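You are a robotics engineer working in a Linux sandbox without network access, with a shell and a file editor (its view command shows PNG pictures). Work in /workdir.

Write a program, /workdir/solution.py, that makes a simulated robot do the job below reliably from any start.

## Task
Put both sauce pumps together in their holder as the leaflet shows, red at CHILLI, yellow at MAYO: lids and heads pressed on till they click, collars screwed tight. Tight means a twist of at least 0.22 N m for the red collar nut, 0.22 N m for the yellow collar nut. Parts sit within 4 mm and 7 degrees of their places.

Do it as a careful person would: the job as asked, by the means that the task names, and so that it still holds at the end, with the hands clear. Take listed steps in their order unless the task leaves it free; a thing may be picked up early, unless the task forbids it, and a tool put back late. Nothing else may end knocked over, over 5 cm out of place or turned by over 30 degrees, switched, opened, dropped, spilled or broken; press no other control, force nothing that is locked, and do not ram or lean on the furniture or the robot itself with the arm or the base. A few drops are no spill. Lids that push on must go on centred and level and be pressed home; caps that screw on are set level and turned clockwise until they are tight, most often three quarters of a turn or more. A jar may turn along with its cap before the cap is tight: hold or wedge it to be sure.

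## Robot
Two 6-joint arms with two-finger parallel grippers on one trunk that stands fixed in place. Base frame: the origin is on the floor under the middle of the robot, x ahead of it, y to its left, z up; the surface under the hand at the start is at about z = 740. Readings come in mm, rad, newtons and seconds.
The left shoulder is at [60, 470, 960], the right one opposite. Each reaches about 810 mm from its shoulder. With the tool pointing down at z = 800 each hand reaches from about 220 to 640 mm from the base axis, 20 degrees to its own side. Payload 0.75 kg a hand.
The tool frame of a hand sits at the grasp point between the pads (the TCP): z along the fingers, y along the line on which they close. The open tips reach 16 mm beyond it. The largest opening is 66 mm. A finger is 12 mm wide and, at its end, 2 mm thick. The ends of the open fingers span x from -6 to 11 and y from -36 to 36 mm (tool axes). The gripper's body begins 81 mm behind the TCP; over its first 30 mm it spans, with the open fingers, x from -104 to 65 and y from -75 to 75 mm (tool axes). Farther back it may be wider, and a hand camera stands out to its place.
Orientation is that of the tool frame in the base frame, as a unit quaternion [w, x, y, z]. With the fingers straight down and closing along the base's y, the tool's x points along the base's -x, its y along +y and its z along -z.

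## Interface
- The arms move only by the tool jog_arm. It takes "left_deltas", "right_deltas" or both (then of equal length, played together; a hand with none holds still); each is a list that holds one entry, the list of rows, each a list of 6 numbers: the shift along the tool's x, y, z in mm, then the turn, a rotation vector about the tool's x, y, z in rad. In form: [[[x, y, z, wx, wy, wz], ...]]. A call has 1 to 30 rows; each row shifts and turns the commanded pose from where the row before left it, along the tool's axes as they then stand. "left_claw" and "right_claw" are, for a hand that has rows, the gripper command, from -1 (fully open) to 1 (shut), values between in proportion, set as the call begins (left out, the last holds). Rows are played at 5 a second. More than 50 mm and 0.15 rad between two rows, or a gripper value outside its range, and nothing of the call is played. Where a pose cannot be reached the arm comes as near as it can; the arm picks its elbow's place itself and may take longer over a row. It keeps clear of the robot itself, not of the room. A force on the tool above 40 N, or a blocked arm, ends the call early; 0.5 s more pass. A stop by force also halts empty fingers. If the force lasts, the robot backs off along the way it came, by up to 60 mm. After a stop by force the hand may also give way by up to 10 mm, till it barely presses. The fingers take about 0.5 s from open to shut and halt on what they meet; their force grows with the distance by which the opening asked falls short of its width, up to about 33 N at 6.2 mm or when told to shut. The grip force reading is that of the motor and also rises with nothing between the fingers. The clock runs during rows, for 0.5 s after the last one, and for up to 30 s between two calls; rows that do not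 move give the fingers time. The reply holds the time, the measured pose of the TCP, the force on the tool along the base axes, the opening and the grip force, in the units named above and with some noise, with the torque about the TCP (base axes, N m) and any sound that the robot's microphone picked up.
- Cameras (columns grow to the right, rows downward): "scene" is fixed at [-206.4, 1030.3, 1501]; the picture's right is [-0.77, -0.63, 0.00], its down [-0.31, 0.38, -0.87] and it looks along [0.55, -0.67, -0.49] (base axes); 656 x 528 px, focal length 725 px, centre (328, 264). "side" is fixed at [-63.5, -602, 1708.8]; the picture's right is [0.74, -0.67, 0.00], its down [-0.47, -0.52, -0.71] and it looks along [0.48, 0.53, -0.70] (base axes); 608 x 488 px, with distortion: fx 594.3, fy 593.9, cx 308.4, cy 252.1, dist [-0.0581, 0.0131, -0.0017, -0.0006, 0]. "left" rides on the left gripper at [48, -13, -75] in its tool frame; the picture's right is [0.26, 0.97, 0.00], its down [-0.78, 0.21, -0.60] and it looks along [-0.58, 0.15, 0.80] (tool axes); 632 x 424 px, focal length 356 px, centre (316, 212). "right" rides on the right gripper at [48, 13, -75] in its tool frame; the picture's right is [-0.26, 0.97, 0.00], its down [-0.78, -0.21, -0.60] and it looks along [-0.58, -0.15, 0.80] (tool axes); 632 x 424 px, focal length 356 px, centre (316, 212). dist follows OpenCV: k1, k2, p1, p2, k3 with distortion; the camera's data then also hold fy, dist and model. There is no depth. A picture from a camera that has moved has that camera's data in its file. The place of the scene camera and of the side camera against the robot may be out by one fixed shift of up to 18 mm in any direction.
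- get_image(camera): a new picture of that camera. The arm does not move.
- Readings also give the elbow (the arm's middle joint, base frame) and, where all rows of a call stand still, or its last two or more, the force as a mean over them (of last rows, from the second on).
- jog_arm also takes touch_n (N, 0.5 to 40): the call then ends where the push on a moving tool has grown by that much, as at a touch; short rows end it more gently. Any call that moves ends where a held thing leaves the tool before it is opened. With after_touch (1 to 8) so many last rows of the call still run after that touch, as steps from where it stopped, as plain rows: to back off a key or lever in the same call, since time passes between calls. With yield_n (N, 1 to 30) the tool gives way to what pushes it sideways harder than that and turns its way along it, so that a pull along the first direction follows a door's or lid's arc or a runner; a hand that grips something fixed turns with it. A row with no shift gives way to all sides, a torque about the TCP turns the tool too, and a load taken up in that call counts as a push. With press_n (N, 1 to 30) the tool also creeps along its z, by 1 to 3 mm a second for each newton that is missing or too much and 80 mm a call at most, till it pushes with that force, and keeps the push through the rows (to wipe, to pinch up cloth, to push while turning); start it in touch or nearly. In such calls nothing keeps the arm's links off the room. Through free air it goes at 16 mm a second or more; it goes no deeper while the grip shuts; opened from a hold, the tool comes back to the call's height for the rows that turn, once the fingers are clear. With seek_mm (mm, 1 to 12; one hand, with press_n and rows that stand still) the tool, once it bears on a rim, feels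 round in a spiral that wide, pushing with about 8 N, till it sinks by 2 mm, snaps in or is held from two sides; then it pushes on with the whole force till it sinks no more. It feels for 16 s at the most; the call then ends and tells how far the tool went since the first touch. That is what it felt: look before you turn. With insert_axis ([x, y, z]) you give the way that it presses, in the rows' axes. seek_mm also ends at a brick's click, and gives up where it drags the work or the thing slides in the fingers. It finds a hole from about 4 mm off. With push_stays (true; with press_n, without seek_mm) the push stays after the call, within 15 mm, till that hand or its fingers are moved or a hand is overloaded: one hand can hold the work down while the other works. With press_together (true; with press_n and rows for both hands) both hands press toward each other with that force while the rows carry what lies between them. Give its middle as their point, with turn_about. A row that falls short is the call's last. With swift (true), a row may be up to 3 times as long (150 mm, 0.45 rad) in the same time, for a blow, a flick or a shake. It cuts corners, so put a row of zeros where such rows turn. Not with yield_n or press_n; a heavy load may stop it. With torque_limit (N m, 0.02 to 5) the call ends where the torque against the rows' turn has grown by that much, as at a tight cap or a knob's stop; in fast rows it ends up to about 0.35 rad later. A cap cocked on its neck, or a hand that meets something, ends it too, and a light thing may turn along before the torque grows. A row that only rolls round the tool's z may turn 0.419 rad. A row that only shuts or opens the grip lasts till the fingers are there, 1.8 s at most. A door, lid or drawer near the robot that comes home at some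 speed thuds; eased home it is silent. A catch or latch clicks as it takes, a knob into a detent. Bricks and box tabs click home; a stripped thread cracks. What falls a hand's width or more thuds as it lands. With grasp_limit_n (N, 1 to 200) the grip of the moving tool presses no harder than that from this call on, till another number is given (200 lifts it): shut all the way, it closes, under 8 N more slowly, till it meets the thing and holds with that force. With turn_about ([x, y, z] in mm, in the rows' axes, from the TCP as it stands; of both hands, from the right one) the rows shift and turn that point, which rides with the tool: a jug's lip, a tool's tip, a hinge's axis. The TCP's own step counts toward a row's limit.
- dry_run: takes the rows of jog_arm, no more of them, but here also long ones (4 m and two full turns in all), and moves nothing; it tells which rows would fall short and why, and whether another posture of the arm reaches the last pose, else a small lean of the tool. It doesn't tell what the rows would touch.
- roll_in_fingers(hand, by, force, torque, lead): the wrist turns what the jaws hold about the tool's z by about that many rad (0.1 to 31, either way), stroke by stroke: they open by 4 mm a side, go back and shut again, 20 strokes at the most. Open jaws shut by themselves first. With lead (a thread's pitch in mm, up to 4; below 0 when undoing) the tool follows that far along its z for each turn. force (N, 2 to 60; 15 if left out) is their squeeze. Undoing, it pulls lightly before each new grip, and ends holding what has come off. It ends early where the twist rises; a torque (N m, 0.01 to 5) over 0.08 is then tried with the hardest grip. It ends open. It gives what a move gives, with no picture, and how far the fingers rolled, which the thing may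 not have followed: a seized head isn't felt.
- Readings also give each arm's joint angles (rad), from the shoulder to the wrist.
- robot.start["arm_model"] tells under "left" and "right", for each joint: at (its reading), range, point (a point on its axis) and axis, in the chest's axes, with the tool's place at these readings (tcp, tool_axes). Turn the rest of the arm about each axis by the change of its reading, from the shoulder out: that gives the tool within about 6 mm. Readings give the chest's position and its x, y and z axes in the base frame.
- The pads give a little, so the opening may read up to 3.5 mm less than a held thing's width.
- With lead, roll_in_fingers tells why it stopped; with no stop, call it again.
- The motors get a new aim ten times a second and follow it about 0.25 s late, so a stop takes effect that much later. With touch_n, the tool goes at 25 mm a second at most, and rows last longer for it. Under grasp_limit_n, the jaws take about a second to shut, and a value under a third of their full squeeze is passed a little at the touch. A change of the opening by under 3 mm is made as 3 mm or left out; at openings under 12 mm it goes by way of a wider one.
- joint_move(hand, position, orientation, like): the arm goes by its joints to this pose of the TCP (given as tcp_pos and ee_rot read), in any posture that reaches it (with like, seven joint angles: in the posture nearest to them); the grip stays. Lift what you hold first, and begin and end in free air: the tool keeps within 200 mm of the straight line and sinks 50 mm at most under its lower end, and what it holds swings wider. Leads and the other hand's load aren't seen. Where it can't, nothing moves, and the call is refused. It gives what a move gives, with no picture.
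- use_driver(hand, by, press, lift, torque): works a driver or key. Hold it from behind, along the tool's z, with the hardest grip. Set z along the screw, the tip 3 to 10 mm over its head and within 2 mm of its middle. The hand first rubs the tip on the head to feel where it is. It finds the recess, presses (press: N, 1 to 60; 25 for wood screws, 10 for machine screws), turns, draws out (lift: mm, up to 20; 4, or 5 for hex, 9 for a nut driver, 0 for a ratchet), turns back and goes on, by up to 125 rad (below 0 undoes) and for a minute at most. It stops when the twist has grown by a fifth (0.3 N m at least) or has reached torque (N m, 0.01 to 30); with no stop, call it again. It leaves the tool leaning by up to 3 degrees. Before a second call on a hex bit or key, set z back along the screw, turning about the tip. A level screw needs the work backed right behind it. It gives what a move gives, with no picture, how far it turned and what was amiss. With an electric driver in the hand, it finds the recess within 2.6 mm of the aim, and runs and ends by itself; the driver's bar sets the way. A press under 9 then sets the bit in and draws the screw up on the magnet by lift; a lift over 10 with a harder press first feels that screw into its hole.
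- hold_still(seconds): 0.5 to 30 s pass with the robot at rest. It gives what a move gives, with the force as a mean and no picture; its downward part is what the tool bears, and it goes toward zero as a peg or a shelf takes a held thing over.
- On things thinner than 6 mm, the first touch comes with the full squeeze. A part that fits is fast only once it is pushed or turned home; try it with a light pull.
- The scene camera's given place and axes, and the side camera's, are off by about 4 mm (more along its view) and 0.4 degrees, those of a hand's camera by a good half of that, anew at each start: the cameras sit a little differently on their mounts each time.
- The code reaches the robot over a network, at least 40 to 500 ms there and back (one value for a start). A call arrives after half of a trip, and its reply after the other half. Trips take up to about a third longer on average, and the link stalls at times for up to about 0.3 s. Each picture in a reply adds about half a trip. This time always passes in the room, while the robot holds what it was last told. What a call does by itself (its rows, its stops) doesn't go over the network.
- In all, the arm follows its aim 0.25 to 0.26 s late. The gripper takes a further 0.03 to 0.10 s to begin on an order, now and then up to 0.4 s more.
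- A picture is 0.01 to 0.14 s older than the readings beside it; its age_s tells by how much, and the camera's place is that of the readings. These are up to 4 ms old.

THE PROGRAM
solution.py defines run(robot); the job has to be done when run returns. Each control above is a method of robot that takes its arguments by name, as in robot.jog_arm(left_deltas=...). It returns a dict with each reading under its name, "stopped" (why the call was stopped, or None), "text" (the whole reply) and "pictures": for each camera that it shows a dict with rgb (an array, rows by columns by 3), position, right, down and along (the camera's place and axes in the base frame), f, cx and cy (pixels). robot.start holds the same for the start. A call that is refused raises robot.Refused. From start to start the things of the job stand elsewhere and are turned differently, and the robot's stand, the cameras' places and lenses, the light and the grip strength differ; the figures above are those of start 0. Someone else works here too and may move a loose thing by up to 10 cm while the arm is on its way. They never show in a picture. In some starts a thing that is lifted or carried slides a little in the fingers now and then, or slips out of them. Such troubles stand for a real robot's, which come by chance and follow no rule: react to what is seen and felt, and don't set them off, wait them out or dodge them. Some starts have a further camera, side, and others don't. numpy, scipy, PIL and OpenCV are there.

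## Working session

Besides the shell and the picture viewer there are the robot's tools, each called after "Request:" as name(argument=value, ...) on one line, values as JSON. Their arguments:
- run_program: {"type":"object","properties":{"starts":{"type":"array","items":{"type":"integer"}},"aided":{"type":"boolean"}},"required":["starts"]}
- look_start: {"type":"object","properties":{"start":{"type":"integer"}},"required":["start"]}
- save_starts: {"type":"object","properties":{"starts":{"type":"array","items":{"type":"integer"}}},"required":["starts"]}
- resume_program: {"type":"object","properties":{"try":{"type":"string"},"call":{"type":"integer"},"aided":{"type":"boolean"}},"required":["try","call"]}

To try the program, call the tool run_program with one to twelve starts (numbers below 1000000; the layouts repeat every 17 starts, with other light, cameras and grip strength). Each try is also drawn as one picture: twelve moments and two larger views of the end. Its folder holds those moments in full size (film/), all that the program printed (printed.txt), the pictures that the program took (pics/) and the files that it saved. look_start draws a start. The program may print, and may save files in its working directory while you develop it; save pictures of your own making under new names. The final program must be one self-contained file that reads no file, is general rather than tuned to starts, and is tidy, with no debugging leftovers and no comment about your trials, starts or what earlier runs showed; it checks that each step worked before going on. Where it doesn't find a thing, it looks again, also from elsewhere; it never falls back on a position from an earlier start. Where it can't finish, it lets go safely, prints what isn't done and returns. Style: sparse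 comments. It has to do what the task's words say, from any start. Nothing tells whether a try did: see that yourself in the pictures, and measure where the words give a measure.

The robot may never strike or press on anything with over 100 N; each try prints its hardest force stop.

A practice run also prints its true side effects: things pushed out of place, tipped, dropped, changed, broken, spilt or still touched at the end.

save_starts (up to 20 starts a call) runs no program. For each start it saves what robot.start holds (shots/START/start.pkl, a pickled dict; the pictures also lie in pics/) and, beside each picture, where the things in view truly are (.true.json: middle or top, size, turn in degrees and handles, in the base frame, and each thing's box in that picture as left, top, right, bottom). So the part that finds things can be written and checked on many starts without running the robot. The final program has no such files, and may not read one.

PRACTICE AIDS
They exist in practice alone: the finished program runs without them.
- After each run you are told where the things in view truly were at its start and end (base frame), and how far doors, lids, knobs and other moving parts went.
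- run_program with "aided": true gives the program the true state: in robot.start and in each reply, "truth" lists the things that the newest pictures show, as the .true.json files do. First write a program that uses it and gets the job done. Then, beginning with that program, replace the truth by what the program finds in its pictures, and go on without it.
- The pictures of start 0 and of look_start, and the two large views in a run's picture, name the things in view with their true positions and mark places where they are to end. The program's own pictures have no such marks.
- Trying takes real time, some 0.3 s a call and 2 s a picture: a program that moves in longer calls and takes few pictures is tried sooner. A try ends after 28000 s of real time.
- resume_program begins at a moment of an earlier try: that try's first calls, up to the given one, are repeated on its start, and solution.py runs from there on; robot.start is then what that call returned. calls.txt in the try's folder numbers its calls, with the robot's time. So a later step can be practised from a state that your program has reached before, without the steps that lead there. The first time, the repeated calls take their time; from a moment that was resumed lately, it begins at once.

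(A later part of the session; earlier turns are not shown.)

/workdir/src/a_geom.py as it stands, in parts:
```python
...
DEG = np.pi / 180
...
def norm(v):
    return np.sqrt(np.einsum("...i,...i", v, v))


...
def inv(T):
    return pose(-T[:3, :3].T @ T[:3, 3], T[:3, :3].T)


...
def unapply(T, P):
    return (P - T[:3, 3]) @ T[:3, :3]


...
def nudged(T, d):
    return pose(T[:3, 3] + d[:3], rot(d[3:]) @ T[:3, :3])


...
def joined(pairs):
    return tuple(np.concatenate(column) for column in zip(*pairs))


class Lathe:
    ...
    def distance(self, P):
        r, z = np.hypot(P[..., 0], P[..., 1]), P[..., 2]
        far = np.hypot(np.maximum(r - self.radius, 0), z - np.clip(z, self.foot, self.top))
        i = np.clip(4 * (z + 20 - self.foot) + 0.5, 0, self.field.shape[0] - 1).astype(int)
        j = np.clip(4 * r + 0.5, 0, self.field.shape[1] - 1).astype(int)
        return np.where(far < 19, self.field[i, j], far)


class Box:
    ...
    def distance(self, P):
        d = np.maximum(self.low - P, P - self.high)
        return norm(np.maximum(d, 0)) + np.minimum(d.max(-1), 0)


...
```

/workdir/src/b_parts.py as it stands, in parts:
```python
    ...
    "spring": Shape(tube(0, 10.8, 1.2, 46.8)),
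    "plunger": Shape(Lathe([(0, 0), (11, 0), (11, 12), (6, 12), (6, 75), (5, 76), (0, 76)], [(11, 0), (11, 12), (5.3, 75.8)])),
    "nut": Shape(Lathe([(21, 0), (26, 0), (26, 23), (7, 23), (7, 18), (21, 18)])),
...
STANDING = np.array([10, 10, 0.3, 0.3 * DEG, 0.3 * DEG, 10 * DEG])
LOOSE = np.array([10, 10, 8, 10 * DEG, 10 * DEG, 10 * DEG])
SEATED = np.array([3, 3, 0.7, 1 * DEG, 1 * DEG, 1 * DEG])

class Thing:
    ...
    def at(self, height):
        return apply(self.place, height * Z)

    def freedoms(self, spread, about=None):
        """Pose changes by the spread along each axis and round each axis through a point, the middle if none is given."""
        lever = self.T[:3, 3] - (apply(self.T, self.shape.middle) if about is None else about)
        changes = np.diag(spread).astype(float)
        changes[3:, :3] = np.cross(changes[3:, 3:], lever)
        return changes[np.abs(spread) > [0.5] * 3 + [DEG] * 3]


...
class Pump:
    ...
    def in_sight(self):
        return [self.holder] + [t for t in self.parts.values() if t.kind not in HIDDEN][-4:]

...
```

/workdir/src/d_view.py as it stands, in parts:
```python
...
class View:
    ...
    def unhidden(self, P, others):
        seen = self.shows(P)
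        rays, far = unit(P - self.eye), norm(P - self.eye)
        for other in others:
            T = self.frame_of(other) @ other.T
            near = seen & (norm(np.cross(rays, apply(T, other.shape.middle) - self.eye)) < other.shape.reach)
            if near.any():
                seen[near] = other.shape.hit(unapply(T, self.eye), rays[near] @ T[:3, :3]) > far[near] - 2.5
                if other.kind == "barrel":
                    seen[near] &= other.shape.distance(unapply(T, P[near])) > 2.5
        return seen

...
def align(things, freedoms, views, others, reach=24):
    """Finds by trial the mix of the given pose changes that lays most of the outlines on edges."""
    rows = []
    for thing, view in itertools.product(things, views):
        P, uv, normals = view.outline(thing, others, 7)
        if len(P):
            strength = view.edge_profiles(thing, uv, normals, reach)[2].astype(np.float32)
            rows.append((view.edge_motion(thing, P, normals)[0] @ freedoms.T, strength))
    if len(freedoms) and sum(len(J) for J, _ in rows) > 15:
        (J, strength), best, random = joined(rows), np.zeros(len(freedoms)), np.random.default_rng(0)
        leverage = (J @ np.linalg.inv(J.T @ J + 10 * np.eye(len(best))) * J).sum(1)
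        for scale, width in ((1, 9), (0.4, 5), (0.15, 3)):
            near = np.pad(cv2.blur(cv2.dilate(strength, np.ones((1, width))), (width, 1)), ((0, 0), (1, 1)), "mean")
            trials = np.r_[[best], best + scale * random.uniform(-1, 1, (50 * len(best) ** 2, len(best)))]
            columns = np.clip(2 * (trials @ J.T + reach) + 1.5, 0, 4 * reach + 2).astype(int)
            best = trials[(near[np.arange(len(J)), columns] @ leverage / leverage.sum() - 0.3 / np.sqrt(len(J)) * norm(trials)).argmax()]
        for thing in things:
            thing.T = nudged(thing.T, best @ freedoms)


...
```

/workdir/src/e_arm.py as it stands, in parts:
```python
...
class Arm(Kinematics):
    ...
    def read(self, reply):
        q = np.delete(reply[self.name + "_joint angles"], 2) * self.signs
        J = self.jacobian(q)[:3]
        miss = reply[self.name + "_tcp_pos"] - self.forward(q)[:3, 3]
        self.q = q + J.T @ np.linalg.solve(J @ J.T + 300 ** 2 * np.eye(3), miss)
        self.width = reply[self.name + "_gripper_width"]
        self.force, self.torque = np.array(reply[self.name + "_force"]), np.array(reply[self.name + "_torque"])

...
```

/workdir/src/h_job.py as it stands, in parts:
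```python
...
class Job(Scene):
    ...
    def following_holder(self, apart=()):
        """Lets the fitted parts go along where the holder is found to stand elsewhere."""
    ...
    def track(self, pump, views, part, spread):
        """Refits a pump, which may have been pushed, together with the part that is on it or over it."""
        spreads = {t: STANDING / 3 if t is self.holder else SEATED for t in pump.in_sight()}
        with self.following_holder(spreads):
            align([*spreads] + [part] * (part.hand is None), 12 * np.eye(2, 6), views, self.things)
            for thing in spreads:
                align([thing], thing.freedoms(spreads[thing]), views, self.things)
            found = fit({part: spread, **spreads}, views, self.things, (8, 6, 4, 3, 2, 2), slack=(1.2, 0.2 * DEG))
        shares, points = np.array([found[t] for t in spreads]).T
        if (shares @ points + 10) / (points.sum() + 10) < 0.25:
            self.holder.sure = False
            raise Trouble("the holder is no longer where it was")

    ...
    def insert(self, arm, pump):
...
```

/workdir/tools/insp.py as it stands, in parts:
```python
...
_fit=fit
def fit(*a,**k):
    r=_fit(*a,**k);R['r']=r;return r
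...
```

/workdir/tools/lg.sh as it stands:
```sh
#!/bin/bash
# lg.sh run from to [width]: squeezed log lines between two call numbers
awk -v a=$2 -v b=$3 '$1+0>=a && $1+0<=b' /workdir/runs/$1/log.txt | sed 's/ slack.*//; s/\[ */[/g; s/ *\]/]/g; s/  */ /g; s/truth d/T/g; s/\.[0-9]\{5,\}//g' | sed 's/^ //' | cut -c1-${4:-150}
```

View /workdir/view/a.png

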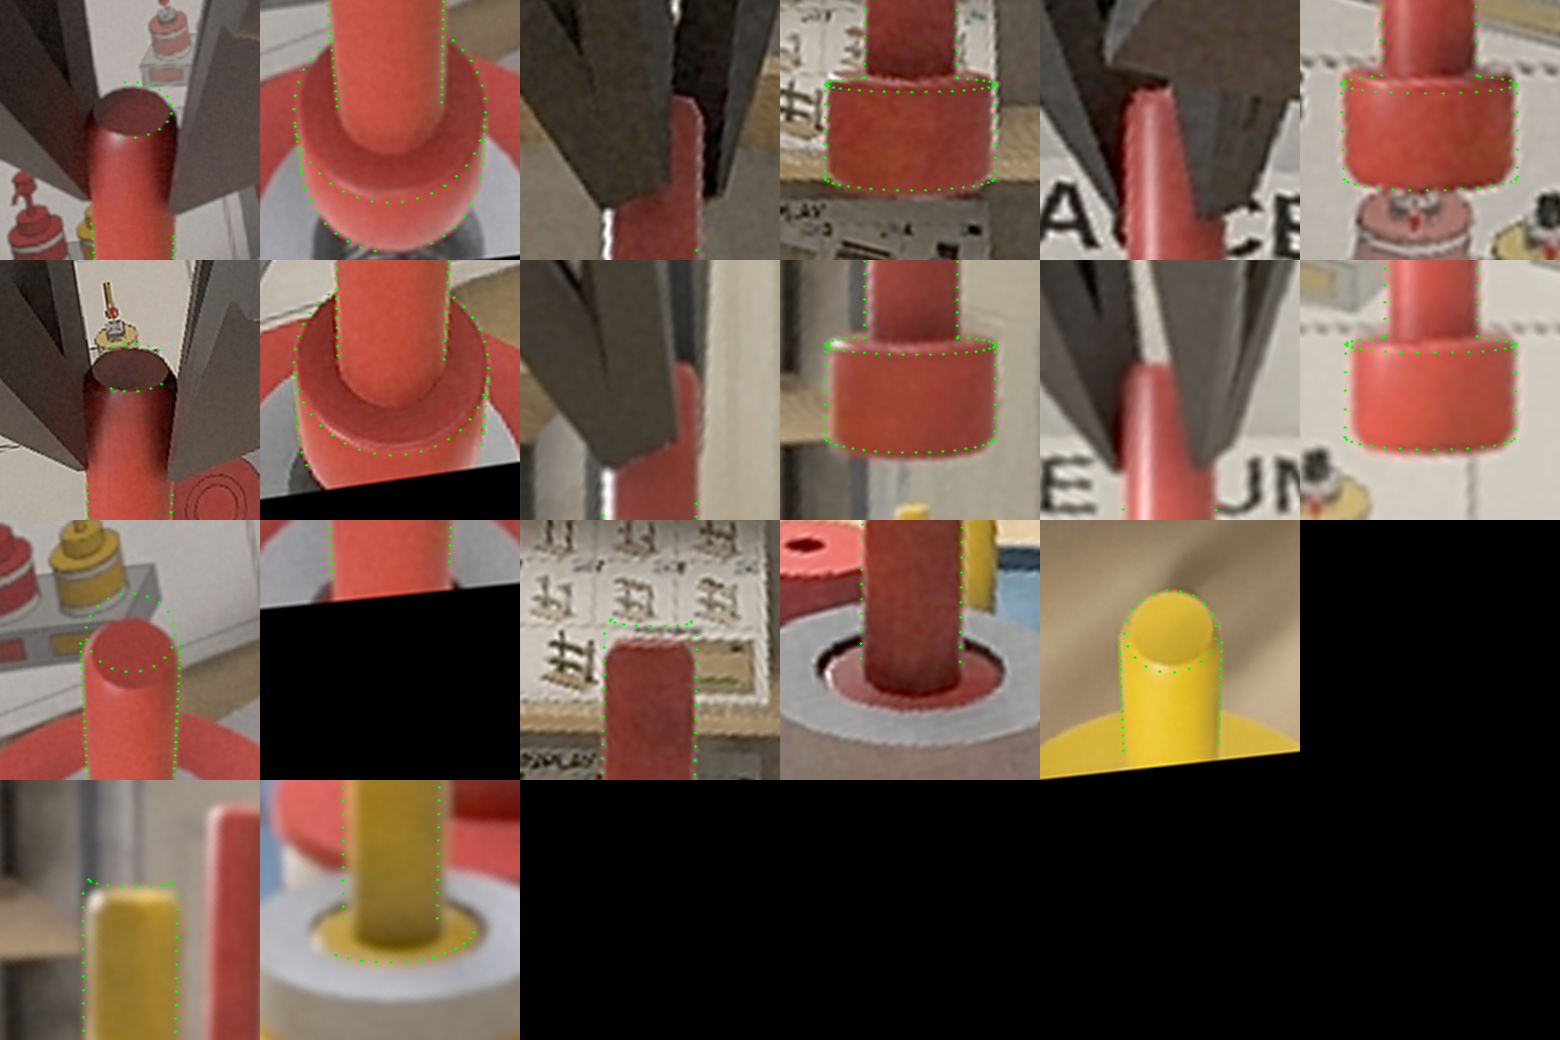

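```bash
cd /workdir && python3 - <<'E'
import sys
sys.path.insert(0,'tools'); from sub import sub
sub('src/d_view.py','''                if other.kind == "barrel":
                    seen[near] &= other.shape.distance(unapply(T, P[near])) > 2.5
''','')
sub('src/b_parts.py','(11, 12), (6, 12), (6, 75), (5, 76), (0, 76)], [(11, 0), (11, 12), (5.3, 75.8)]','(11, 14), (6, 14), (6, 74), (4.7, 76), (0, 76)], [(10.8, 0.6), (10.9, 13.9), (4.7, 76)]')
E
python3 tools/insp.py 'runs/035*/dbg/*check_seat_plunger.pkl' DZ=-2| sed 's/dr.*tilt/ /' & python3 tools/insp.py 'runs/035*/dbg/*inspect_plunger.pkl' | sed 's/old.*new/ /' > /tmp/o.txt; wait; cat /tmp/o.txt; tools/lg.sh 035_start5 150 335 150 | grep -v "settle\|truth d.*|" | head -70
```

```text
0 0885_check_seat_plunger 2 0.84 0.79 old [ 0.7 -1.1 -3.8] new [ 0.9 -2.  -1.9]   0/0
11 0982_check_seat_plunger 2 0.77 0.67 old [ 0.5 -1.4 -3.4] new [ 0.4 -1.2 -1.5]   0/0
11 1046_check_seat_plunger 2 0.73 0.68 old [ 0.4 -3.1 -2.7] new [-0.2 -0.3 -2.4]   2/0
12 0804_check_seat_plunger 2 0.88 0.83 old [-0.4 -0.2 -3.6] new [-0.2 -1.1 -1. ]   0/0
9 0850_check_seat_plunger 2 0.84 0.75 old [-0.9  3.6 -2.1] new [-0.4  2.6 -1.1]   1/0
9 0953_check_seat_plunger 2 0.81 0.84 old [-0.1  0.4 -1.3] new [-0.1  0.3  0.1]   1/0
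plunger 2 6 share 0.813 0.761  err old 1.75 new 1.31 z 1.34 tilt 0.87 max 3.8 2.6 2.4 2.3
0 0863_plunger 3 0.85 0.79   [ 0.6 -0.1 -0.6] dr [ 0.2 -0.9 -0.1] piv [-0.4  0.2  0.2] tilt 0/0
0 0875_plunger 2 0.89 0.74   [ 0.4  0.9 -1.8] dr [-0.2 -0.7 -0.2] piv [ 0.2  0.8 -0.1] tilt 1/1
11 0949_plunger 3 0.73 0.68   [ 0.1 -0.9 -1. ] dr [-0.4 -1.4  0.7] piv [ 0.2  1.7 -0.1] tilt 2/0
11 0964_plunger 2 0.92 0.55   [ 1.  -1.  -2.1] dr [ 0.7 -1.8 -1.2] piv [-0.1  0.6  0. ] tilt 0/0
11 0972_plunger 2 0.90 0.57   [ 2.1 -0.  -1.3] dr [ 0.4 -1.6 -0.6] piv [ 0.3  3.4 -0.1] tilt 3/2
11 1012_plunger 3 0.71 0.69   [ 0.1 -1.5  0. ] dr [-0.3 -1.  -0.4] piv [ 0.   1.6 -0. ] tilt 1/0
11 1038_plunger 2 0.72 0.51   [ 5.1 -4.9  0.1] dr [-1.1 -0.7 -0.8] piv [ 0.3  3.8 -0.1] tilt 3/2
12 0763_plunger 3 0.81 0.80   [-0.6 -0.2 -0.1] dr [-0.3 -0.1 -0.2] piv [ 0.6  0.5 -0.2] tilt 1/1
12 0776_plunger 2 0.93 0.70   [ 1.2 -0.7 -1.8] dr [-0.3  0.3 -0.7] piv [-0.6  0.8  0.2] tilt 1/0
12 0786_plunger 2 0.87 0.68   [ 1.8 -0.2 -0.8] dr [ 0.1  0.2 -0.9] piv [ 0.5  0.7 -0.2] tilt 0/1
12 0797_plunger 2 0.83 0.74   [ 0.9 -0.5  1. ] dr [ 0.7 -0.7 -0.9] piv [0. 3. 0.] tilt 2/2
9 0832_plunger 3 0.78 0.86   [ 0.4 -0.6 -0.6] dr [-0.5 -0.9  0.6] piv [-0.3  0.7  0.3] tilt 1/1
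9 0840_plunger 2 0.91 0.74   [ 0.   0.  -0.7] dr [-0.7 -1.2  0.3] piv [-0.2  0.4  0.2] tilt 1/1
9 0912_plunger 3 0.65 0.86   [ 0.5 -1.5 -1. ] dr [-1.2 -1.1  0.9] piv [-0.5  0.1  0.2] tilt 0/1
9 0935_plunger 2 0.81 0.72   [0.5 0.9 0.1] dr [-0.1 -0.6  0.5] piv [ 0.8  1.7 -0.2] tilt 1/0
9 0946_plunger 2 0.82 0.73   [ 0.5 -0.7 -0.2] dr [ 0.1 -0.6  0.6] piv [-0.5  1.   0.2] tilt 0/0
plunger 2 10 share 0.861 0.666  err   1.78 z 0.99 tilt 0.62 max 2.8 7.1 2.1 1.2
plunger 3 6 share 0.756 0.778  err   0.98 z 0.57 tilt 0.78 max 1.8 1.6 1.0 1.9
158 match yellow jar 0.56 d[-1.5 0.2 -0.9 -0.7 -0.9 -1.3] T[8. 0.8 -1.3] y-83 t1
158 fit jar 0.71/394 d[-0.9 -0.8 -0.8 -0.2 -0.5 -1.3] | holder 0.71/208 d[0.3 -2.4 -0. -0. -0. 1.1]
158 jar T1 T[8.5 0.5 -1.2] y-83 t1 | holder T0 T[8.9 1.2 0.4] y-83 t0
158 inspect right (15) lean 1
158 feed right holder 0 1.1 
160 dip 790 (1) -1.3 F[-1. -0.3 0.1] T[9.1 0.7 -0.9] y-82 t1
161 descend (1) [1.2 0. 1.4] F[0.2 0.7 0.5] T[9.5 -0. -0.8] y-82 t1
162 !! right jog_arm stopped in row 5 (right hand): the held thing left the tool; the commanded pose is now the measured one [] [454.6 -143.3 873.2] 0
163 PRINT the yellow jar slipped out of the fingers; trying again
163 back_off 
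165 locate yellow jar 
183 fit tray 0.86/247 d[0.6 -0.3 -0. -0. 0. -0.1] | tray 0.72/107 d[0.3 2.6 0. -0. 0. 0.7]
183 tray T1 | tray T0 
183 match yellow jar 0.34 d[-4.8 1.6 0. -0.2 -0.1 -2.3] T[12.8 -1.1 7.9] y-82 t0
183 confirm yellow jar (0) False
183 best (0) None
194 fit tray 0.79/434 d[-0.3 -0.2 -0. -0. -0.1 0.] | tray 0.78/145 d[-0.1 0.9 -0. -0. -0. -0.7]
194 tray T0 | tray T0 
194 match yellow jar 0.32 d[-1.6 1.8 -0.1 -0. -0.1 -0.5] T[9.6 -1.1 8.1] y-82 t0
194 confirm yellow jar (0) False
194 survey 
278 best (0) None
292 fit tray 0.76/498 d[-0.6 -0.2 0. -0. 0. -0.2] | tray 0.00/0 d[0. 0. 0. 0. 0. 0.]
292 tray T0 | tray T0 
292 match yellow jar 0.33 d[3.2 -3.5 0.2 0.3 0.1 0.4] T[4.6 4.5 7.8] y-82 t0
292 confirm yellow jar (0) False
292 best (0) None
306 fit tray 0.87/245 d[0.7 0.3 -0. -0. 0. 0.1] | tray 0.73/117 d[0.8 0.1 -0. -0. 0. 0.1]
306 tray T0 | tray T0 
306 match yellow jar 0.36 d[-4.8 1.8 0. -0.2 -0.1 -2.2] T[12.8 -1.3 7.9] y-82 t0
306 confirm yellow jar (0) False
306 best (0) None
317 fit tray 0.76/435 d[0. -0.2 -0. -0. -0. 0.1] | tray 0.79/145 d[-0.9 -0. -0. -0. -0. -0.2]
317 tray T0 | tray T0 
317 match yellow jar 0.34 d[-0.5 -3.6 -0. -0.1 0.1 -2.3] T[8.3 4.2 7.9] y-82 t0
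317 confirm yellow jar (0) False
317 best (0) None
331 fit tray 0.87/253 d[0.2 0.1 -0. -0. 0. 0.] | tray 0.81/97 d[0.5 0.1 -0. 0. 0. 0.1]
331 tray T0 | tray T0 
331 match yellow jar 0.35 d[-4.2 1.6 -0. -0.2 -0.2 -3.9] T[12.3 -1.1 7.9] y-82 t0
331 confirm yellow jar (0) False
331 best (0) None
331 PRINT the yellow jar is nowhere to be seen; trying again
331 back_off 
331 locate yellow jar 
```

```bash
cd /workdir && python3 - <<'E'
import sys
sys.path.insert(0,'tools'); from sub import sub
sub('src/h_job.py','''        spreads = {t: STANDING / 3 if t is self.holder else SEATED for t in pump.in_sight()}
        with self.following_holder(spreads):
            align([*spreads] + [part] * (part.hand is None), 12 * np.eye(2, 6), views, self.things)
            for thing in spreads:
                align([thing], thing.freedoms(spreads[thing]), views, self.things)
''','''        spreads = {t: {"holder": STANDING / 3, "plunger": WOBBLY}.get(t.kind, SEATED) for t in pump.in_sight()}
        stack = [*spreads] + [part] * (part.hand is None)
        with self.following_holder(spreads):
            align(stack, 12 * np.eye(2, 6), views, self.things)
            align(stack[1:], 3 * np.eye(2, 6), views, self.things)
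            for thing in (t for t in spreads if spreads[t] is not SEATED):
                align([thing], thing.freedoms(spreads[thing], thing.at(0)), views, self.things)
''')
sub('src/b_parts.py','SEATED = np.array([3, 3, 0.7, 1 * DEG, 1 * DEG, 1 * DEG])','SEATED = np.array([1.2, 1.2, 0.7, 0.7 * DEG, 0.7 * DEG, 0.7 * DEG])\nWOBBLY = np.array([0.5, 0.5, 0.5, 3 * DEG, 3 * DEG, 0.7 * DEG])')
E
(python3 tools/insp.py 'runs/035*/dbg/*inspect_[jlb]*.pkl' Q=1 > /tmp/i1.txt &  python3 tools/insp.py 'runs/035*/dbg/*inspect_[spn]*.pkl' Q=1 > /tmp/i0.txt;  python3 tools/insp.py 'runs/035*/dbg/*check_seat*.pkl' Q=1 >> /tmp/i0.txt; wait); cat /tmp/i1.txt /tmp/i0.txt;  grep -n '!!' runs/035_start9/log.txt | cut -c1-220
```

```text
jar 2 12 share 0.833 0.794  err old 1.14 new 0.78 z 0.30 tilt 0.32 max 2.4 1.4 1.2 0.8
jar 3 15 share 0.770 0.756  err old 0.84 new 0.79 z 0.92 tilt 0.26 max 2.1 1.9 1.7 0.9
lid 2 12 share 0.749 0.856  err old 1.71 new 1.40 z 0.61 tilt 0.57 max 3.8 3.0 1.4 1.3
lid 3 30 share 0.702 0.823  err old 1.44 new 0.97 z 0.29 tilt 0.31 max 2.9 3.5 0.8 0.7
barrel 2 11 share 0.697 0.755  err old 1.83 new 1.43 z 0.59 tilt 0.52 max 3.5 3.0 1.7 1.0
barrel 3 12 share 0.752 0.816  err old 0.96 new 0.89 z 0.39 tilt 0.36 max 1.7 1.6 0.7 0.7
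ball 3 10 share 0.352 0.733  err old 1.25 new 1.24 z 0.88 tilt 14.07 max 2.8 2.0 2.0 70.3
spring 3 13 share 0.627 0.742  err old 1.28 new 0.55 z 0.39 tilt 1.37 max 2.3 1.0 1.4 5.5
plunger 2 10 share 0.860 0.662  err old 1.41 new 1.60 z 0.99 tilt 0.59 max 2.8 6.8 2.2 1.1
plunger 3 6 share 0.755 0.769  err old 1.06 new 1.02 z 0.56 tilt 0.76 max 1.8 1.6 0.9 1.8
nut 2 3 share 0.816 0.656  err old 1.60 new 1.99 z 0.56 tilt 0.69 max 2.5 3.6 0.8 1.1
nut 3 3 share 0.811 0.730  err old 1.30 new 0.94 z 1.44 tilt 0.48 max 1.9 1.7 2.1 0.6
the holder is no longer where it was
the holder is no longer where it was
the holder is no longer where it was
jar 2 12 share 0.861 0.771  err old 1.10 new 0.99 z 0.68 tilt 0.41 max 2.7 2.1 1.6 0.8
lid 2 12 share 0.781 0.909  err old 0.91 new 1.01 z 0.28 tilt 0.47 max 1.9 2.8 0.8 0.9
barrel 2 11 share 0.758 0.862  err old 1.08 new 1.08 z 0.49 tilt 0.88 max 2.8 2.0 0.8 2.2
plunger 2 6 share 0.821 0.771  err old 1.75 new 1.42 z 1.34 tilt 0.63 max 3.8 2.2 2.3 1.6
nut 2 20 share 0.708 0.720  err old 4.60 new 4.19 z 5.54 tilt 12.79 max 25.1 22.7 39.3 106.1
nut 3 3 share 0.173 0.201  err old 23.88 new 23.26 z 28.91 tilt 81.45 max 25.5 25.1 39.5 104.9
114: 252     !! right jog_arm None ['heard: snap'] [549.9 -10.9 881.6] 37.7
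134: 279    !! left jog_arm stopped in row 4 (left hand): the held thing left the tool; the commanded pose is now the measured one [] [646.4 296.  936.3] 0.0
201: 438     !! right jog_arm None ['heard: snap'] [ 549.  -125.3  885.8] 37.0
643:1235    !! left jog_arm stopped in row 1 (left hand): the force on the tool passed its limit at 40 N (the readings are from after the stop); the commanded pose is now the measured one [] [539.2  44.4 810.6] 20.9
```

```bash
cd /workdir && python3 tools/insp.py 'runs/035_start11/dbg/1038_inspect*.pkl' 'runs/035*/dbg/*inspect_nut.pkl' PIC=6 N=280 | sed 's/old.*new/ /'
```

```text
11 1038_plunger 2 0.76 0.52   [ 4.8 -4.8 -0. ] dr [-1.6 -0.6 -0.6] piv [ 0.3  3.8 -0.1] tilt 3/2
11 1073_nut 3 0.79 0.77   [0.2 0.4 2.1] dr [-0.7 -1.6 -0.8] piv [-0.5  0.   0.1] tilt 0/1
11 1098_nut 2 0.85 0.76   [-0.4  0.3  0.7] dr [-0.  -0.3 -0.7] piv [ 0.2  0.9 -0.1] tilt 1/0
11 2671_nut 3 0.76 0.72   [ 1.6 -0.4  1.1] dr [-0.   1.2  1.1] piv [ 0.1 -0.1 -0. ] tilt 0/1
11 2691_nut 2 0.80 0.84   [ 0.8  1.7 -0.1] dr [ 0.3 -0.5  0.8] piv [-0.7  0.9  0.2] tilt 1/0
9 0988_nut 3 0.88 0.70   [0.7 0.1 1. ] dr [0.2 2.1 0.1] piv [ 0.8  0.5 -0.7] tilt 1/1
9 1007_nut 2 0.80 0.37   [ 2.3 -2.7  0.8] dr [-0.6  0.  -0.9] piv [-0.2  0.1  0.2] tilt 0/0
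plunger 2 1 share 0.762 0.518  err   6.78 z 0.04 tilt 1.13 max 2.7 6.8 0.0 1.1
nut 2 3 share 0.816 0.656  err   1.99 z 0.56 tilt 0.69 max 2.5 3.6 0.8 1.1
nut 3 3 share 0.811 0.730  err   0.94 z 1.44 tilt 0.48 max 1.9 1.7 2.1 0.6
```

View /workdir/view/a.png

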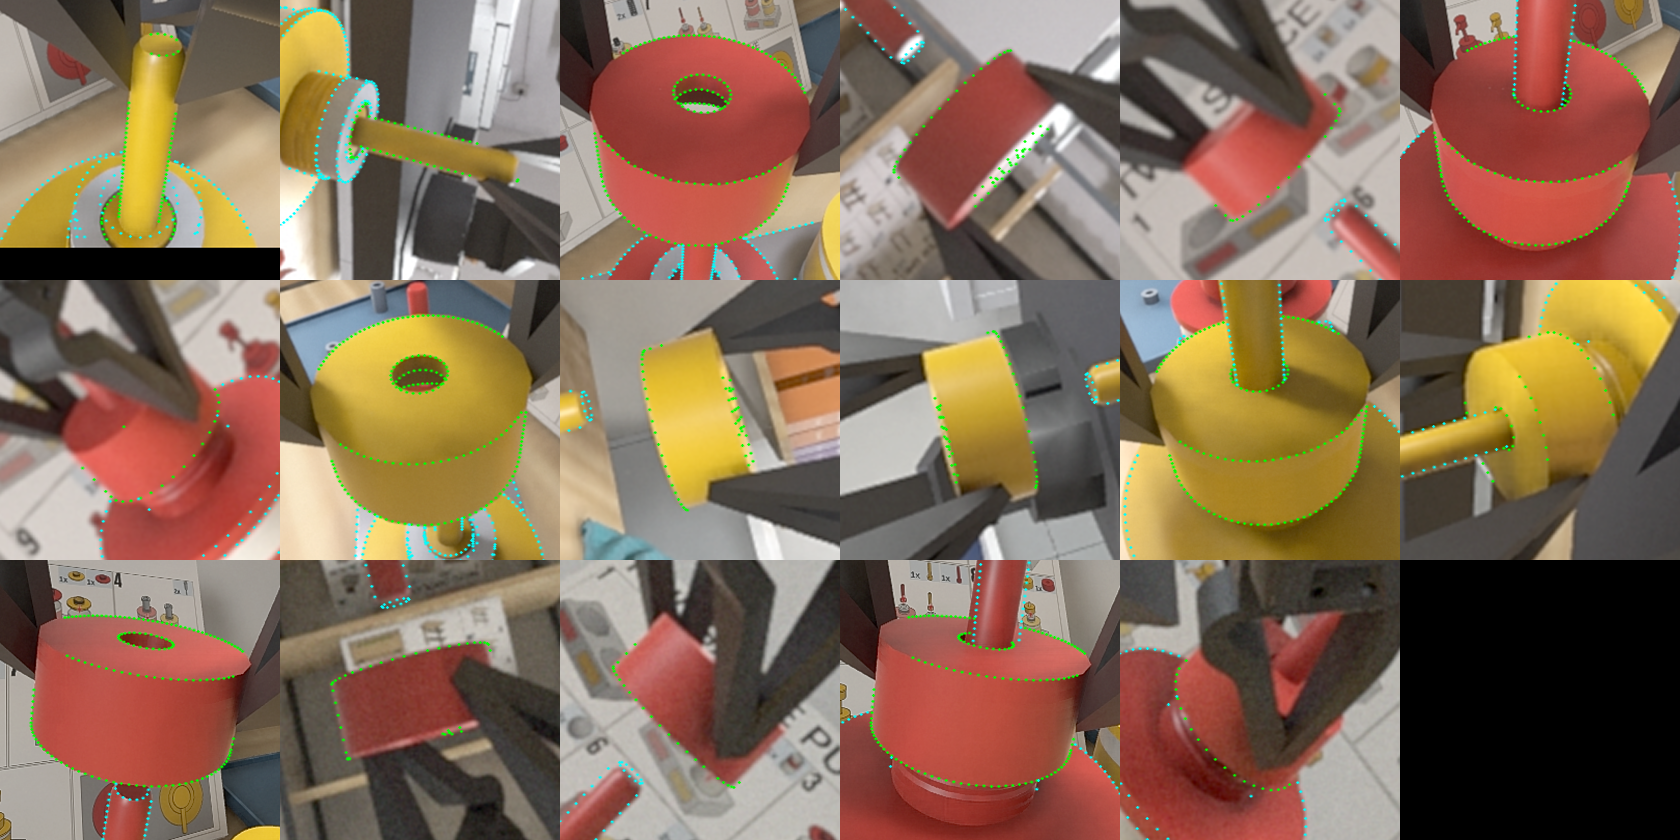

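```bash
cd /workdir && python3 - <<'E'
import sys,re
sys.path.insert(0,'tools'); from sub import sub
s=open('src/d_view.py').read()
a=s.index('    if len(freedoms) and sum(len(J)');b=s.index('def fit(')
s=s[:a]+'''    if not len(freedoms) or sum(len(J) for J, _ in rows) < 15:
        return
    (J, strength), random = joined(rows), np.random.default_rng(0)
    leverage = (J @ np.linalg.inv(J.T @ J + 10 * np.eye(len(freedoms))) * J).sum(1)
    best = np.zeros((2, 1, len(freedoms)))
    for scale, width in ((1, 9), (0.4, 5), (0.15, 3)):
        near = np.pad(cv2.blur(cv2.dilate(strength, np.ones((1, width))), (width, 1)), ((0, 0), (1, 1)), "mean")
        steps = np.r_[0 * best[0], random.uniform(-1, 1, (50 * len(freedoms) ** 2, len(freedoms)))]
        trials = best + np.multiply.outer([scale, 0.3 * scale], steps)
        columns = np.clip(2 * (trials @ J.T + reach) + 1.5, 0, 4 * reach + 2).astype(int)
        scores = near[np.arange(len(J)), columns] @ leverage / leverage.sum() - 0.3 / np.sqrt(len(J)) * norm(trials)
        best = trials[[0, 1], scores.argmax(1), None]
    for thing in things:
        thing.T = nudged(thing.T, best[scores.max(1).argmax(), 0] @ freedoms)


'''+s[b:]
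open('src/d_view.py','w').write(s)
E
(python3 tools/insp.py 'runs/035*/dbg/*inspect_[jlb]*.pkl' Q=1 > /tmp/i1.txt &  python3 tools/insp.py 'runs/035*/dbg/*inspect_[spn]*.pkl' Q=1 > /tmp/i0.txt; python3 tools/bore.py 'runs/035*/dbg/*check_seat_ball.pkl' 'runs/035*/dbg/*check_seat_spring.pkl'; wait); cat /tmp/i1.txt /tmp/i0.txt; cat tools/bore.py
```

```text
jar 2 12 share 0.833 0.796  err old 1.14 new 0.80 z 0.28 tilt 0.33 max 2.4 1.4 0.9 0.9
jar 3 15 share 0.773 0.756  err old 0.84 new 0.80 z 0.94 tilt 0.28 max 2.1 1.8 1.7 1.0
lid 2 12 share 0.749 0.864  err old 1.71 new 1.50 z 0.69 tilt 0.58 max 3.8 3.4 1.4 1.3
lid 3 30 share 0.706 0.823  err old 1.44 new 0.99 z 0.29 tilt 0.30 max 2.9 3.6 0.8 0.7
barrel 2 11 share 0.690 0.764  err old 1.83 new 1.26 z 0.48 tilt 0.57 max 3.5 3.0 0.9 1.1
barrel 3 12 share 0.754 0.817  err old 0.96 new 0.90 z 0.41 tilt 0.35 max 1.7 1.7 0.8 0.6
ball 3 10 share 0.347 0.732  err old 1.25 new 1.25 z 0.89 tilt 14.07 max 2.8 2.0 2.0 70.3
spring 3 13 share 0.625 0.745  err old 1.28 new 0.57 z 0.39 tilt 1.31 max 2.3 1.1 1.4 5.6
plunger 2 10 share 0.851 0.660  err old 1.41 new 1.63 z 0.98 tilt 0.58 max 2.8 5.7 2.2 1.2
plunger 3 6 share 0.748 0.773  err old 1.06 new 1.04 z 0.54 tilt 0.78 max 1.8 1.6 0.9 1.8
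nut 2 3 share 0.824 0.654  err old 1.60 new 1.78 z 0.52 tilt 0.69 max 2.5 3.4 0.8 1.1
nut 3 3 share 0.815 0.718  err old 1.30 new 0.97 z 1.51 tilt 0.50 max 1.9 1.7 2.2 0.6
import sys; sys.path.insert(0,'tools')
from dev import *
ims=[]
for f in [x for p in sys.argv[1:] for x in sorted(glob.glob(p))]:
    V,K,ts,D=load(f);b=[t for t in ts if t.kind=='barrel'][0]
    for v in V[-1:]:
        g=np.arange(-24,24,.2);P=b.at(71)+grid(g,g,[0]).reshape(len(g),len(g),3)
        o=(255*(sample(v.rgb,v.project(P),cv2.INTER_CUBIC)[...,::-1]/255)**.7).astype(np.uint8).copy()
        cv2.putText(o,f.split('start')[1].replace('/dbg/',' ')[:8]+' %.0f %.0f'%(angle_between(v.eye-b.at(129),Z)/DEG,norm(v.eye-b.at(129))),(3,14),0,.45,(255,0,255),1);ims.append(o)
ims+=[0*ims[0]]*(-len(ims)%7)
cv2.imwrite('view/a.png',np.vstack([np.hstack(ims[k:k+7]) for k in range(0,len(ims),7)]))
```

View /workdir/view/a.png

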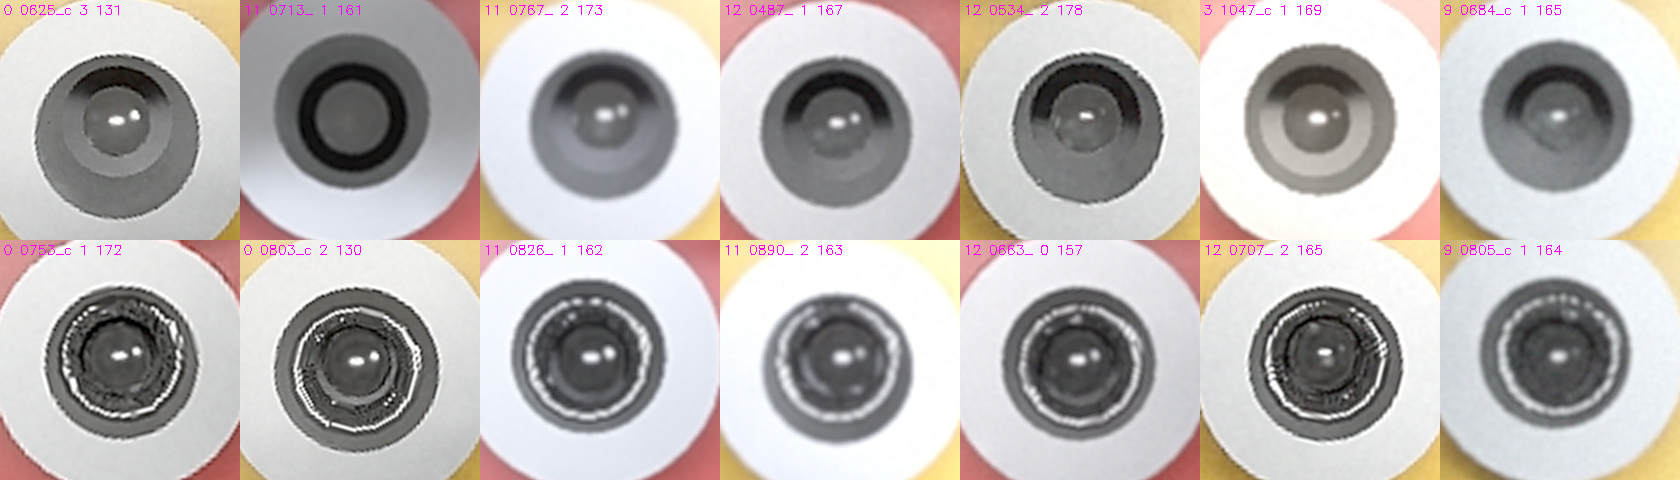

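```bash
cd /workdir && cat tools/dips.py; python3 tools/dips.py 035 lid | head -40; cat tools/mock.py | head -70
```

```text
import sys; sys.path.insert(0,'tools')
from dev import *
import re
run,kind=sys.argv[1:3]
for d in sorted(glob.glob(f'runs/{run}*/')):
  C={c['n']:c for c in pickle.load(open(d+'calls.pkl','rb'))};F=sorted(glob.glob(d+f'dbg/*inspect_*.pkl'));o=[];last=None
  for l in open(d+'log.txt'):
    w=l.split()
    if len(w)>1 and w[1]=='dip':
        n=int(w[0]);f=[x for x in F if int(x.split('/')[-1][:4])<=n][-1]
        if not f.endswith(kind+'.pkl'): continue
        D=pickle.load(open(f,'rb'));A=mkarms();a=A[C[n]['h']];a.errors=D['errors'][a.name=='right'];a.q=C[n]['q']
        ts=[D['things'][i] for i in D['ts']];g,lead,_=ENTRIES[kind][-1];G=[t for t in ts if t[0]==g][0]
        T=a.tool@ts[0][2];m=apply(T,lead*Z)-apply(G[2],SHAPES[g].high[2]*Z);R=rot(-a.q[0]*Z);m=R@m;t=R@T[:3,2]/DEG
        if f!=last: o.append(f'\n  [{n} {a.name[0]}]');last=f
        left=float(w[4]);o.append(f"({m[0]:.1f},{m[1]:.1f}|{t[0]:.0f},{t[1]:.0f}){'OK' if left<3 else ''}")
  print(d,*o)
runs/035_start0/ 
  [236 r] (0.1,0.4|-0,0)OK 
  [295 l] (-0.3,-1.0|-0,0)OK
runs/035_start11/ 
  [229 r] (0.6,-0.3|-0,-0) (2.8,-0.4|-1,-0) (2.2,-0.8|-0,0) 
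  [268 r] (1.5,-0.4|-0,-0) (0.1,1.0|-0,-1) (1.9,-0.8|-0,-0) (2.6,-0.1|-0,-0) (1.9,-0.7|-1,0) 
  [311 r] (3.2,-0.1|-1,0) (1.7,1.5|-1,-0) (2.3,-2.8|-1,0) (3.3,0.6|-1,-0) (-0.2,1.9|-0,-0) 
  [355 r] (2.6,-0.7|-0,-1) (2.8,1.7|-1,0) (0.6,-1.3|-1,-0) (4.3,0.5|-0,-0) (-1.1,1.9|-0,-0) 
  [404 r] (0.8,-2.7|-0,-0) (3.5,0.8|-1,0) 
  [429 r] (-2.5,0.3|0,-0)OK 
  [488 l] (1.5,-2.6|-1,0) (0.6,0.1|1,-0) (1.5,0.4|-0,-0) 
  [522 l] (-0.4,0.5|1,-0)OK
runs/035_start12/ 
  [227 r] (-0.8,-1.0|-0,0)OK 
  [285 l] (-1.4,-0.2|0,-0)OK
runs/035_start3/ 
  [293 r] (1.5,-0.9|-1,1) (-0.2,-0.1|0,-0) (-0.6,1.3|0,0) 
  [323 r] (1.8,-1.3|-1,0) (2.6,-0.6|-1,0) (0.6,-1.2|-0,0) (2.5,0.7|0,-0) (-1.5,-1.3|-0,0) 
  [368 r] (2.9,-1.9|-0,1) (-1.8,1.4|-0,0) (-0.2,-2.2|0,0) (3.8,1.1|-0,0) (-0.1,-1.6|-0,0) 
  [408 r] (3.3,-1.5|-1,0) (1.9,3.1|-0,0) (-0.5,-2.3|-0,-0) (3.5,-0.4|-0,0) (-1.8,0.2|-0,1) 
  [459 r] (-0.5,-1.7|-0,-0) (2.2,3.5|0,0) 
  [489 r] (0.4,0.3|-0,0) (1.0,-0.8|0,-0) (0.1,0.0|-0,-0) 
  [520 r] (0.9,-0.6|-1,0) (0.5,-1.9|-0,0) (0.1,-1.8|-0,0) (2.2,0.0|-0,-0) (-0.2,-0.3|-1,0) 
  [566 r] (3.3,-1.1|-0,0) (0.5,0.0|-0,1) (-0.6,-2.2|-0,0) (2.5,0.2|-0,0) (-1.2,-0.3|-0,1) 
  [614 r] (1.9,-3.7|-1,0) (-0.0,1.1|0,1) (-1.5,-0.8|0,-0) (2.5,-0.8|0,-0) (-0.1,1.1|-1,1) 
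  [660 r] (1.0,-3.2|0,0) (3.2,1.3|0,0) 
  [723 r] (0.7,0.6|-0,-0)OK 
  [785 l] (1.0,0.4|-1,-0) (2.2,0.3|-0,-0) (0.8,0.3|-0,-0) 
  [815 l] (-0.1,-0.1|1,0)OK
runs/035_start5/ 
  [447 r] (0.1,-0.6|-0,1)OK 
  [580 r] (2.4,-0.3|-0,1) (2.0,1.4|-0,-0) (-1.5,0.0|0,0)OK
runs/035_start9/ 
  [226 r] (0.1,1.2|0,-0) (1.2,0.1|-0,0) (0.0,-0.3|-0,0)OK 
  [378 r] (0.4,-1.6|-0,1) (0.2,-0.9|-0,1) (1.6,-0.9|-0,-0) 
  [403 r] (1.8,-0.0|0,-0) (2.4,0.8|-0,-1) (1.5,-0.2|0,-0) (2.0,0.6|-0,-0) (-1.0,-0.5|0,0)OK
# control-flow smoke test of solution.py: ideal joints, stubbed vision.  mock.py SCENE [trouble probability] [seed]
import sys,os,pickle,random
os.makedirs('/tmp/mock',exist_ok=True);os.chdir('/tmp/mock')
src=open('/workdir/solution.py').read();main,mark,rest=src.partition('# ======== debugging only')
exec(compile(main,'/workdir/solution.py','exec'))
st=pickle.load(open('/workdir/shots/2/start.pkl','rb'));e,c,TT=pickle.load(open(f'/workdir/runs/scene{sys.argv[1]}.pkl','rb'))
PT=float(sys.argv[2]) if len(sys.argv)>2 else 0;random.seed(int(sys.argv[3]) if len(sys.argv)>3 else 0)
ARMS={};JOB=[];N=[0,0]
_ai=Arm.__init__
def ai(s,*a): _ai(s,*a);ARMS[s.name]=s;s.gw=0;s.push=0
Arm.__init__=ai
_fo=Arm.follow
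def fo(s,path,push=0,**k): s.push=push;_fo(s,path,push,**k)
Arm.follow=fo
_sh=Job.shut
def sh(s,arm,grip): arm.gw=grip.width;_sh(s,arm,grip)
Job.shut=sh
def recognise(arms,views):
    for a,x,y in zip(arms,e,c): a.errors,a.cast=x,y
    return [Thing(k,col,T@pose(7*Z*(k=='ball'))) for k,col,T in TT]
def keep(f,things_of,result):
    def g(*a,**k):
        ts=things_of(a);T=[t.T for t in ts]
        if random.random()<.03: f(*a,**k)
        for t,x in zip(ts,T): t.T=x
        return result(ts)
    return g
align=keep(align,lambda a:a[0],lambda ts:None);fit=keep(fit,lambda a:list(a[0]),lambda ts:dict.fromkeys(ts,(.1 if random.random()<3*PT else .7,100)));match=keep(match,lambda a:[a[0]],lambda ts:.1 if random.random()<5*PT else .7)
for n in ('bore_shows',):
    if n in globals(): globals()[n]=keep(globals()[n],lambda a:[],lambda ts:random.random()>20*PT)
class Robot:
    start=st
    class Refused(Exception): pass
    def reply(s,name,k):
        a=ARMS[name];N[0]+=1;aim=a.inverse(a.aim);mid=aim-a.lead(aim,0,a.push);pl=a.lead(aim,1)-a.lead(aim);q=np.clip(a.q,mid-pl,mid+pl);w=a.width
        if name+'_claw' in k:
            w=(1-k[name+'_claw'])*33
            if w==0: w=a.gw
            a.gw=0
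        bad=random.random()<PT and 'hand' not in k
        if a.held and random.random()<PT: w=0
        return {'time':N[0],'stopped':'force' if bad else None,'text':'heard: a click' if a.push>14 and random.random()<.3 else 'time',name+'_joint angles':np.insert(q*a.signs,2,0),name+'_tcp_pos':a.forward(q)[:3,3],
            name+'_gripper_width':w,name+'_force':[0,0,0],name+'_torque':[0,0,.5*(45<w<52)]}
    def jog_arm(s,**k): return s.reply('left' if 'left_deltas' in k else 'right',k)
    def joint_move(s,**k): return s.reply(k['hand'],k)
    def dry_run(s,**k): N[0]+=1;return {'text':'every row is in reach'}
    def get_image(s,camera):
        N[1]+=1;a=ARMS[camera];T=a.forward(a.q)@a.mount
        return {'pictures':{camera:dict(st['pictures'][camera],position=T[:3,3],right=T[:3,0],down=T[:3,1],along=T[:3,2])}}
exec(compile('\n'*main.count('\n')+mark+rest,'/workdir/solution.py','exec'))
if 'TR' in globals(): TR[0]=-999
run(Robot());print('calls',N)
```

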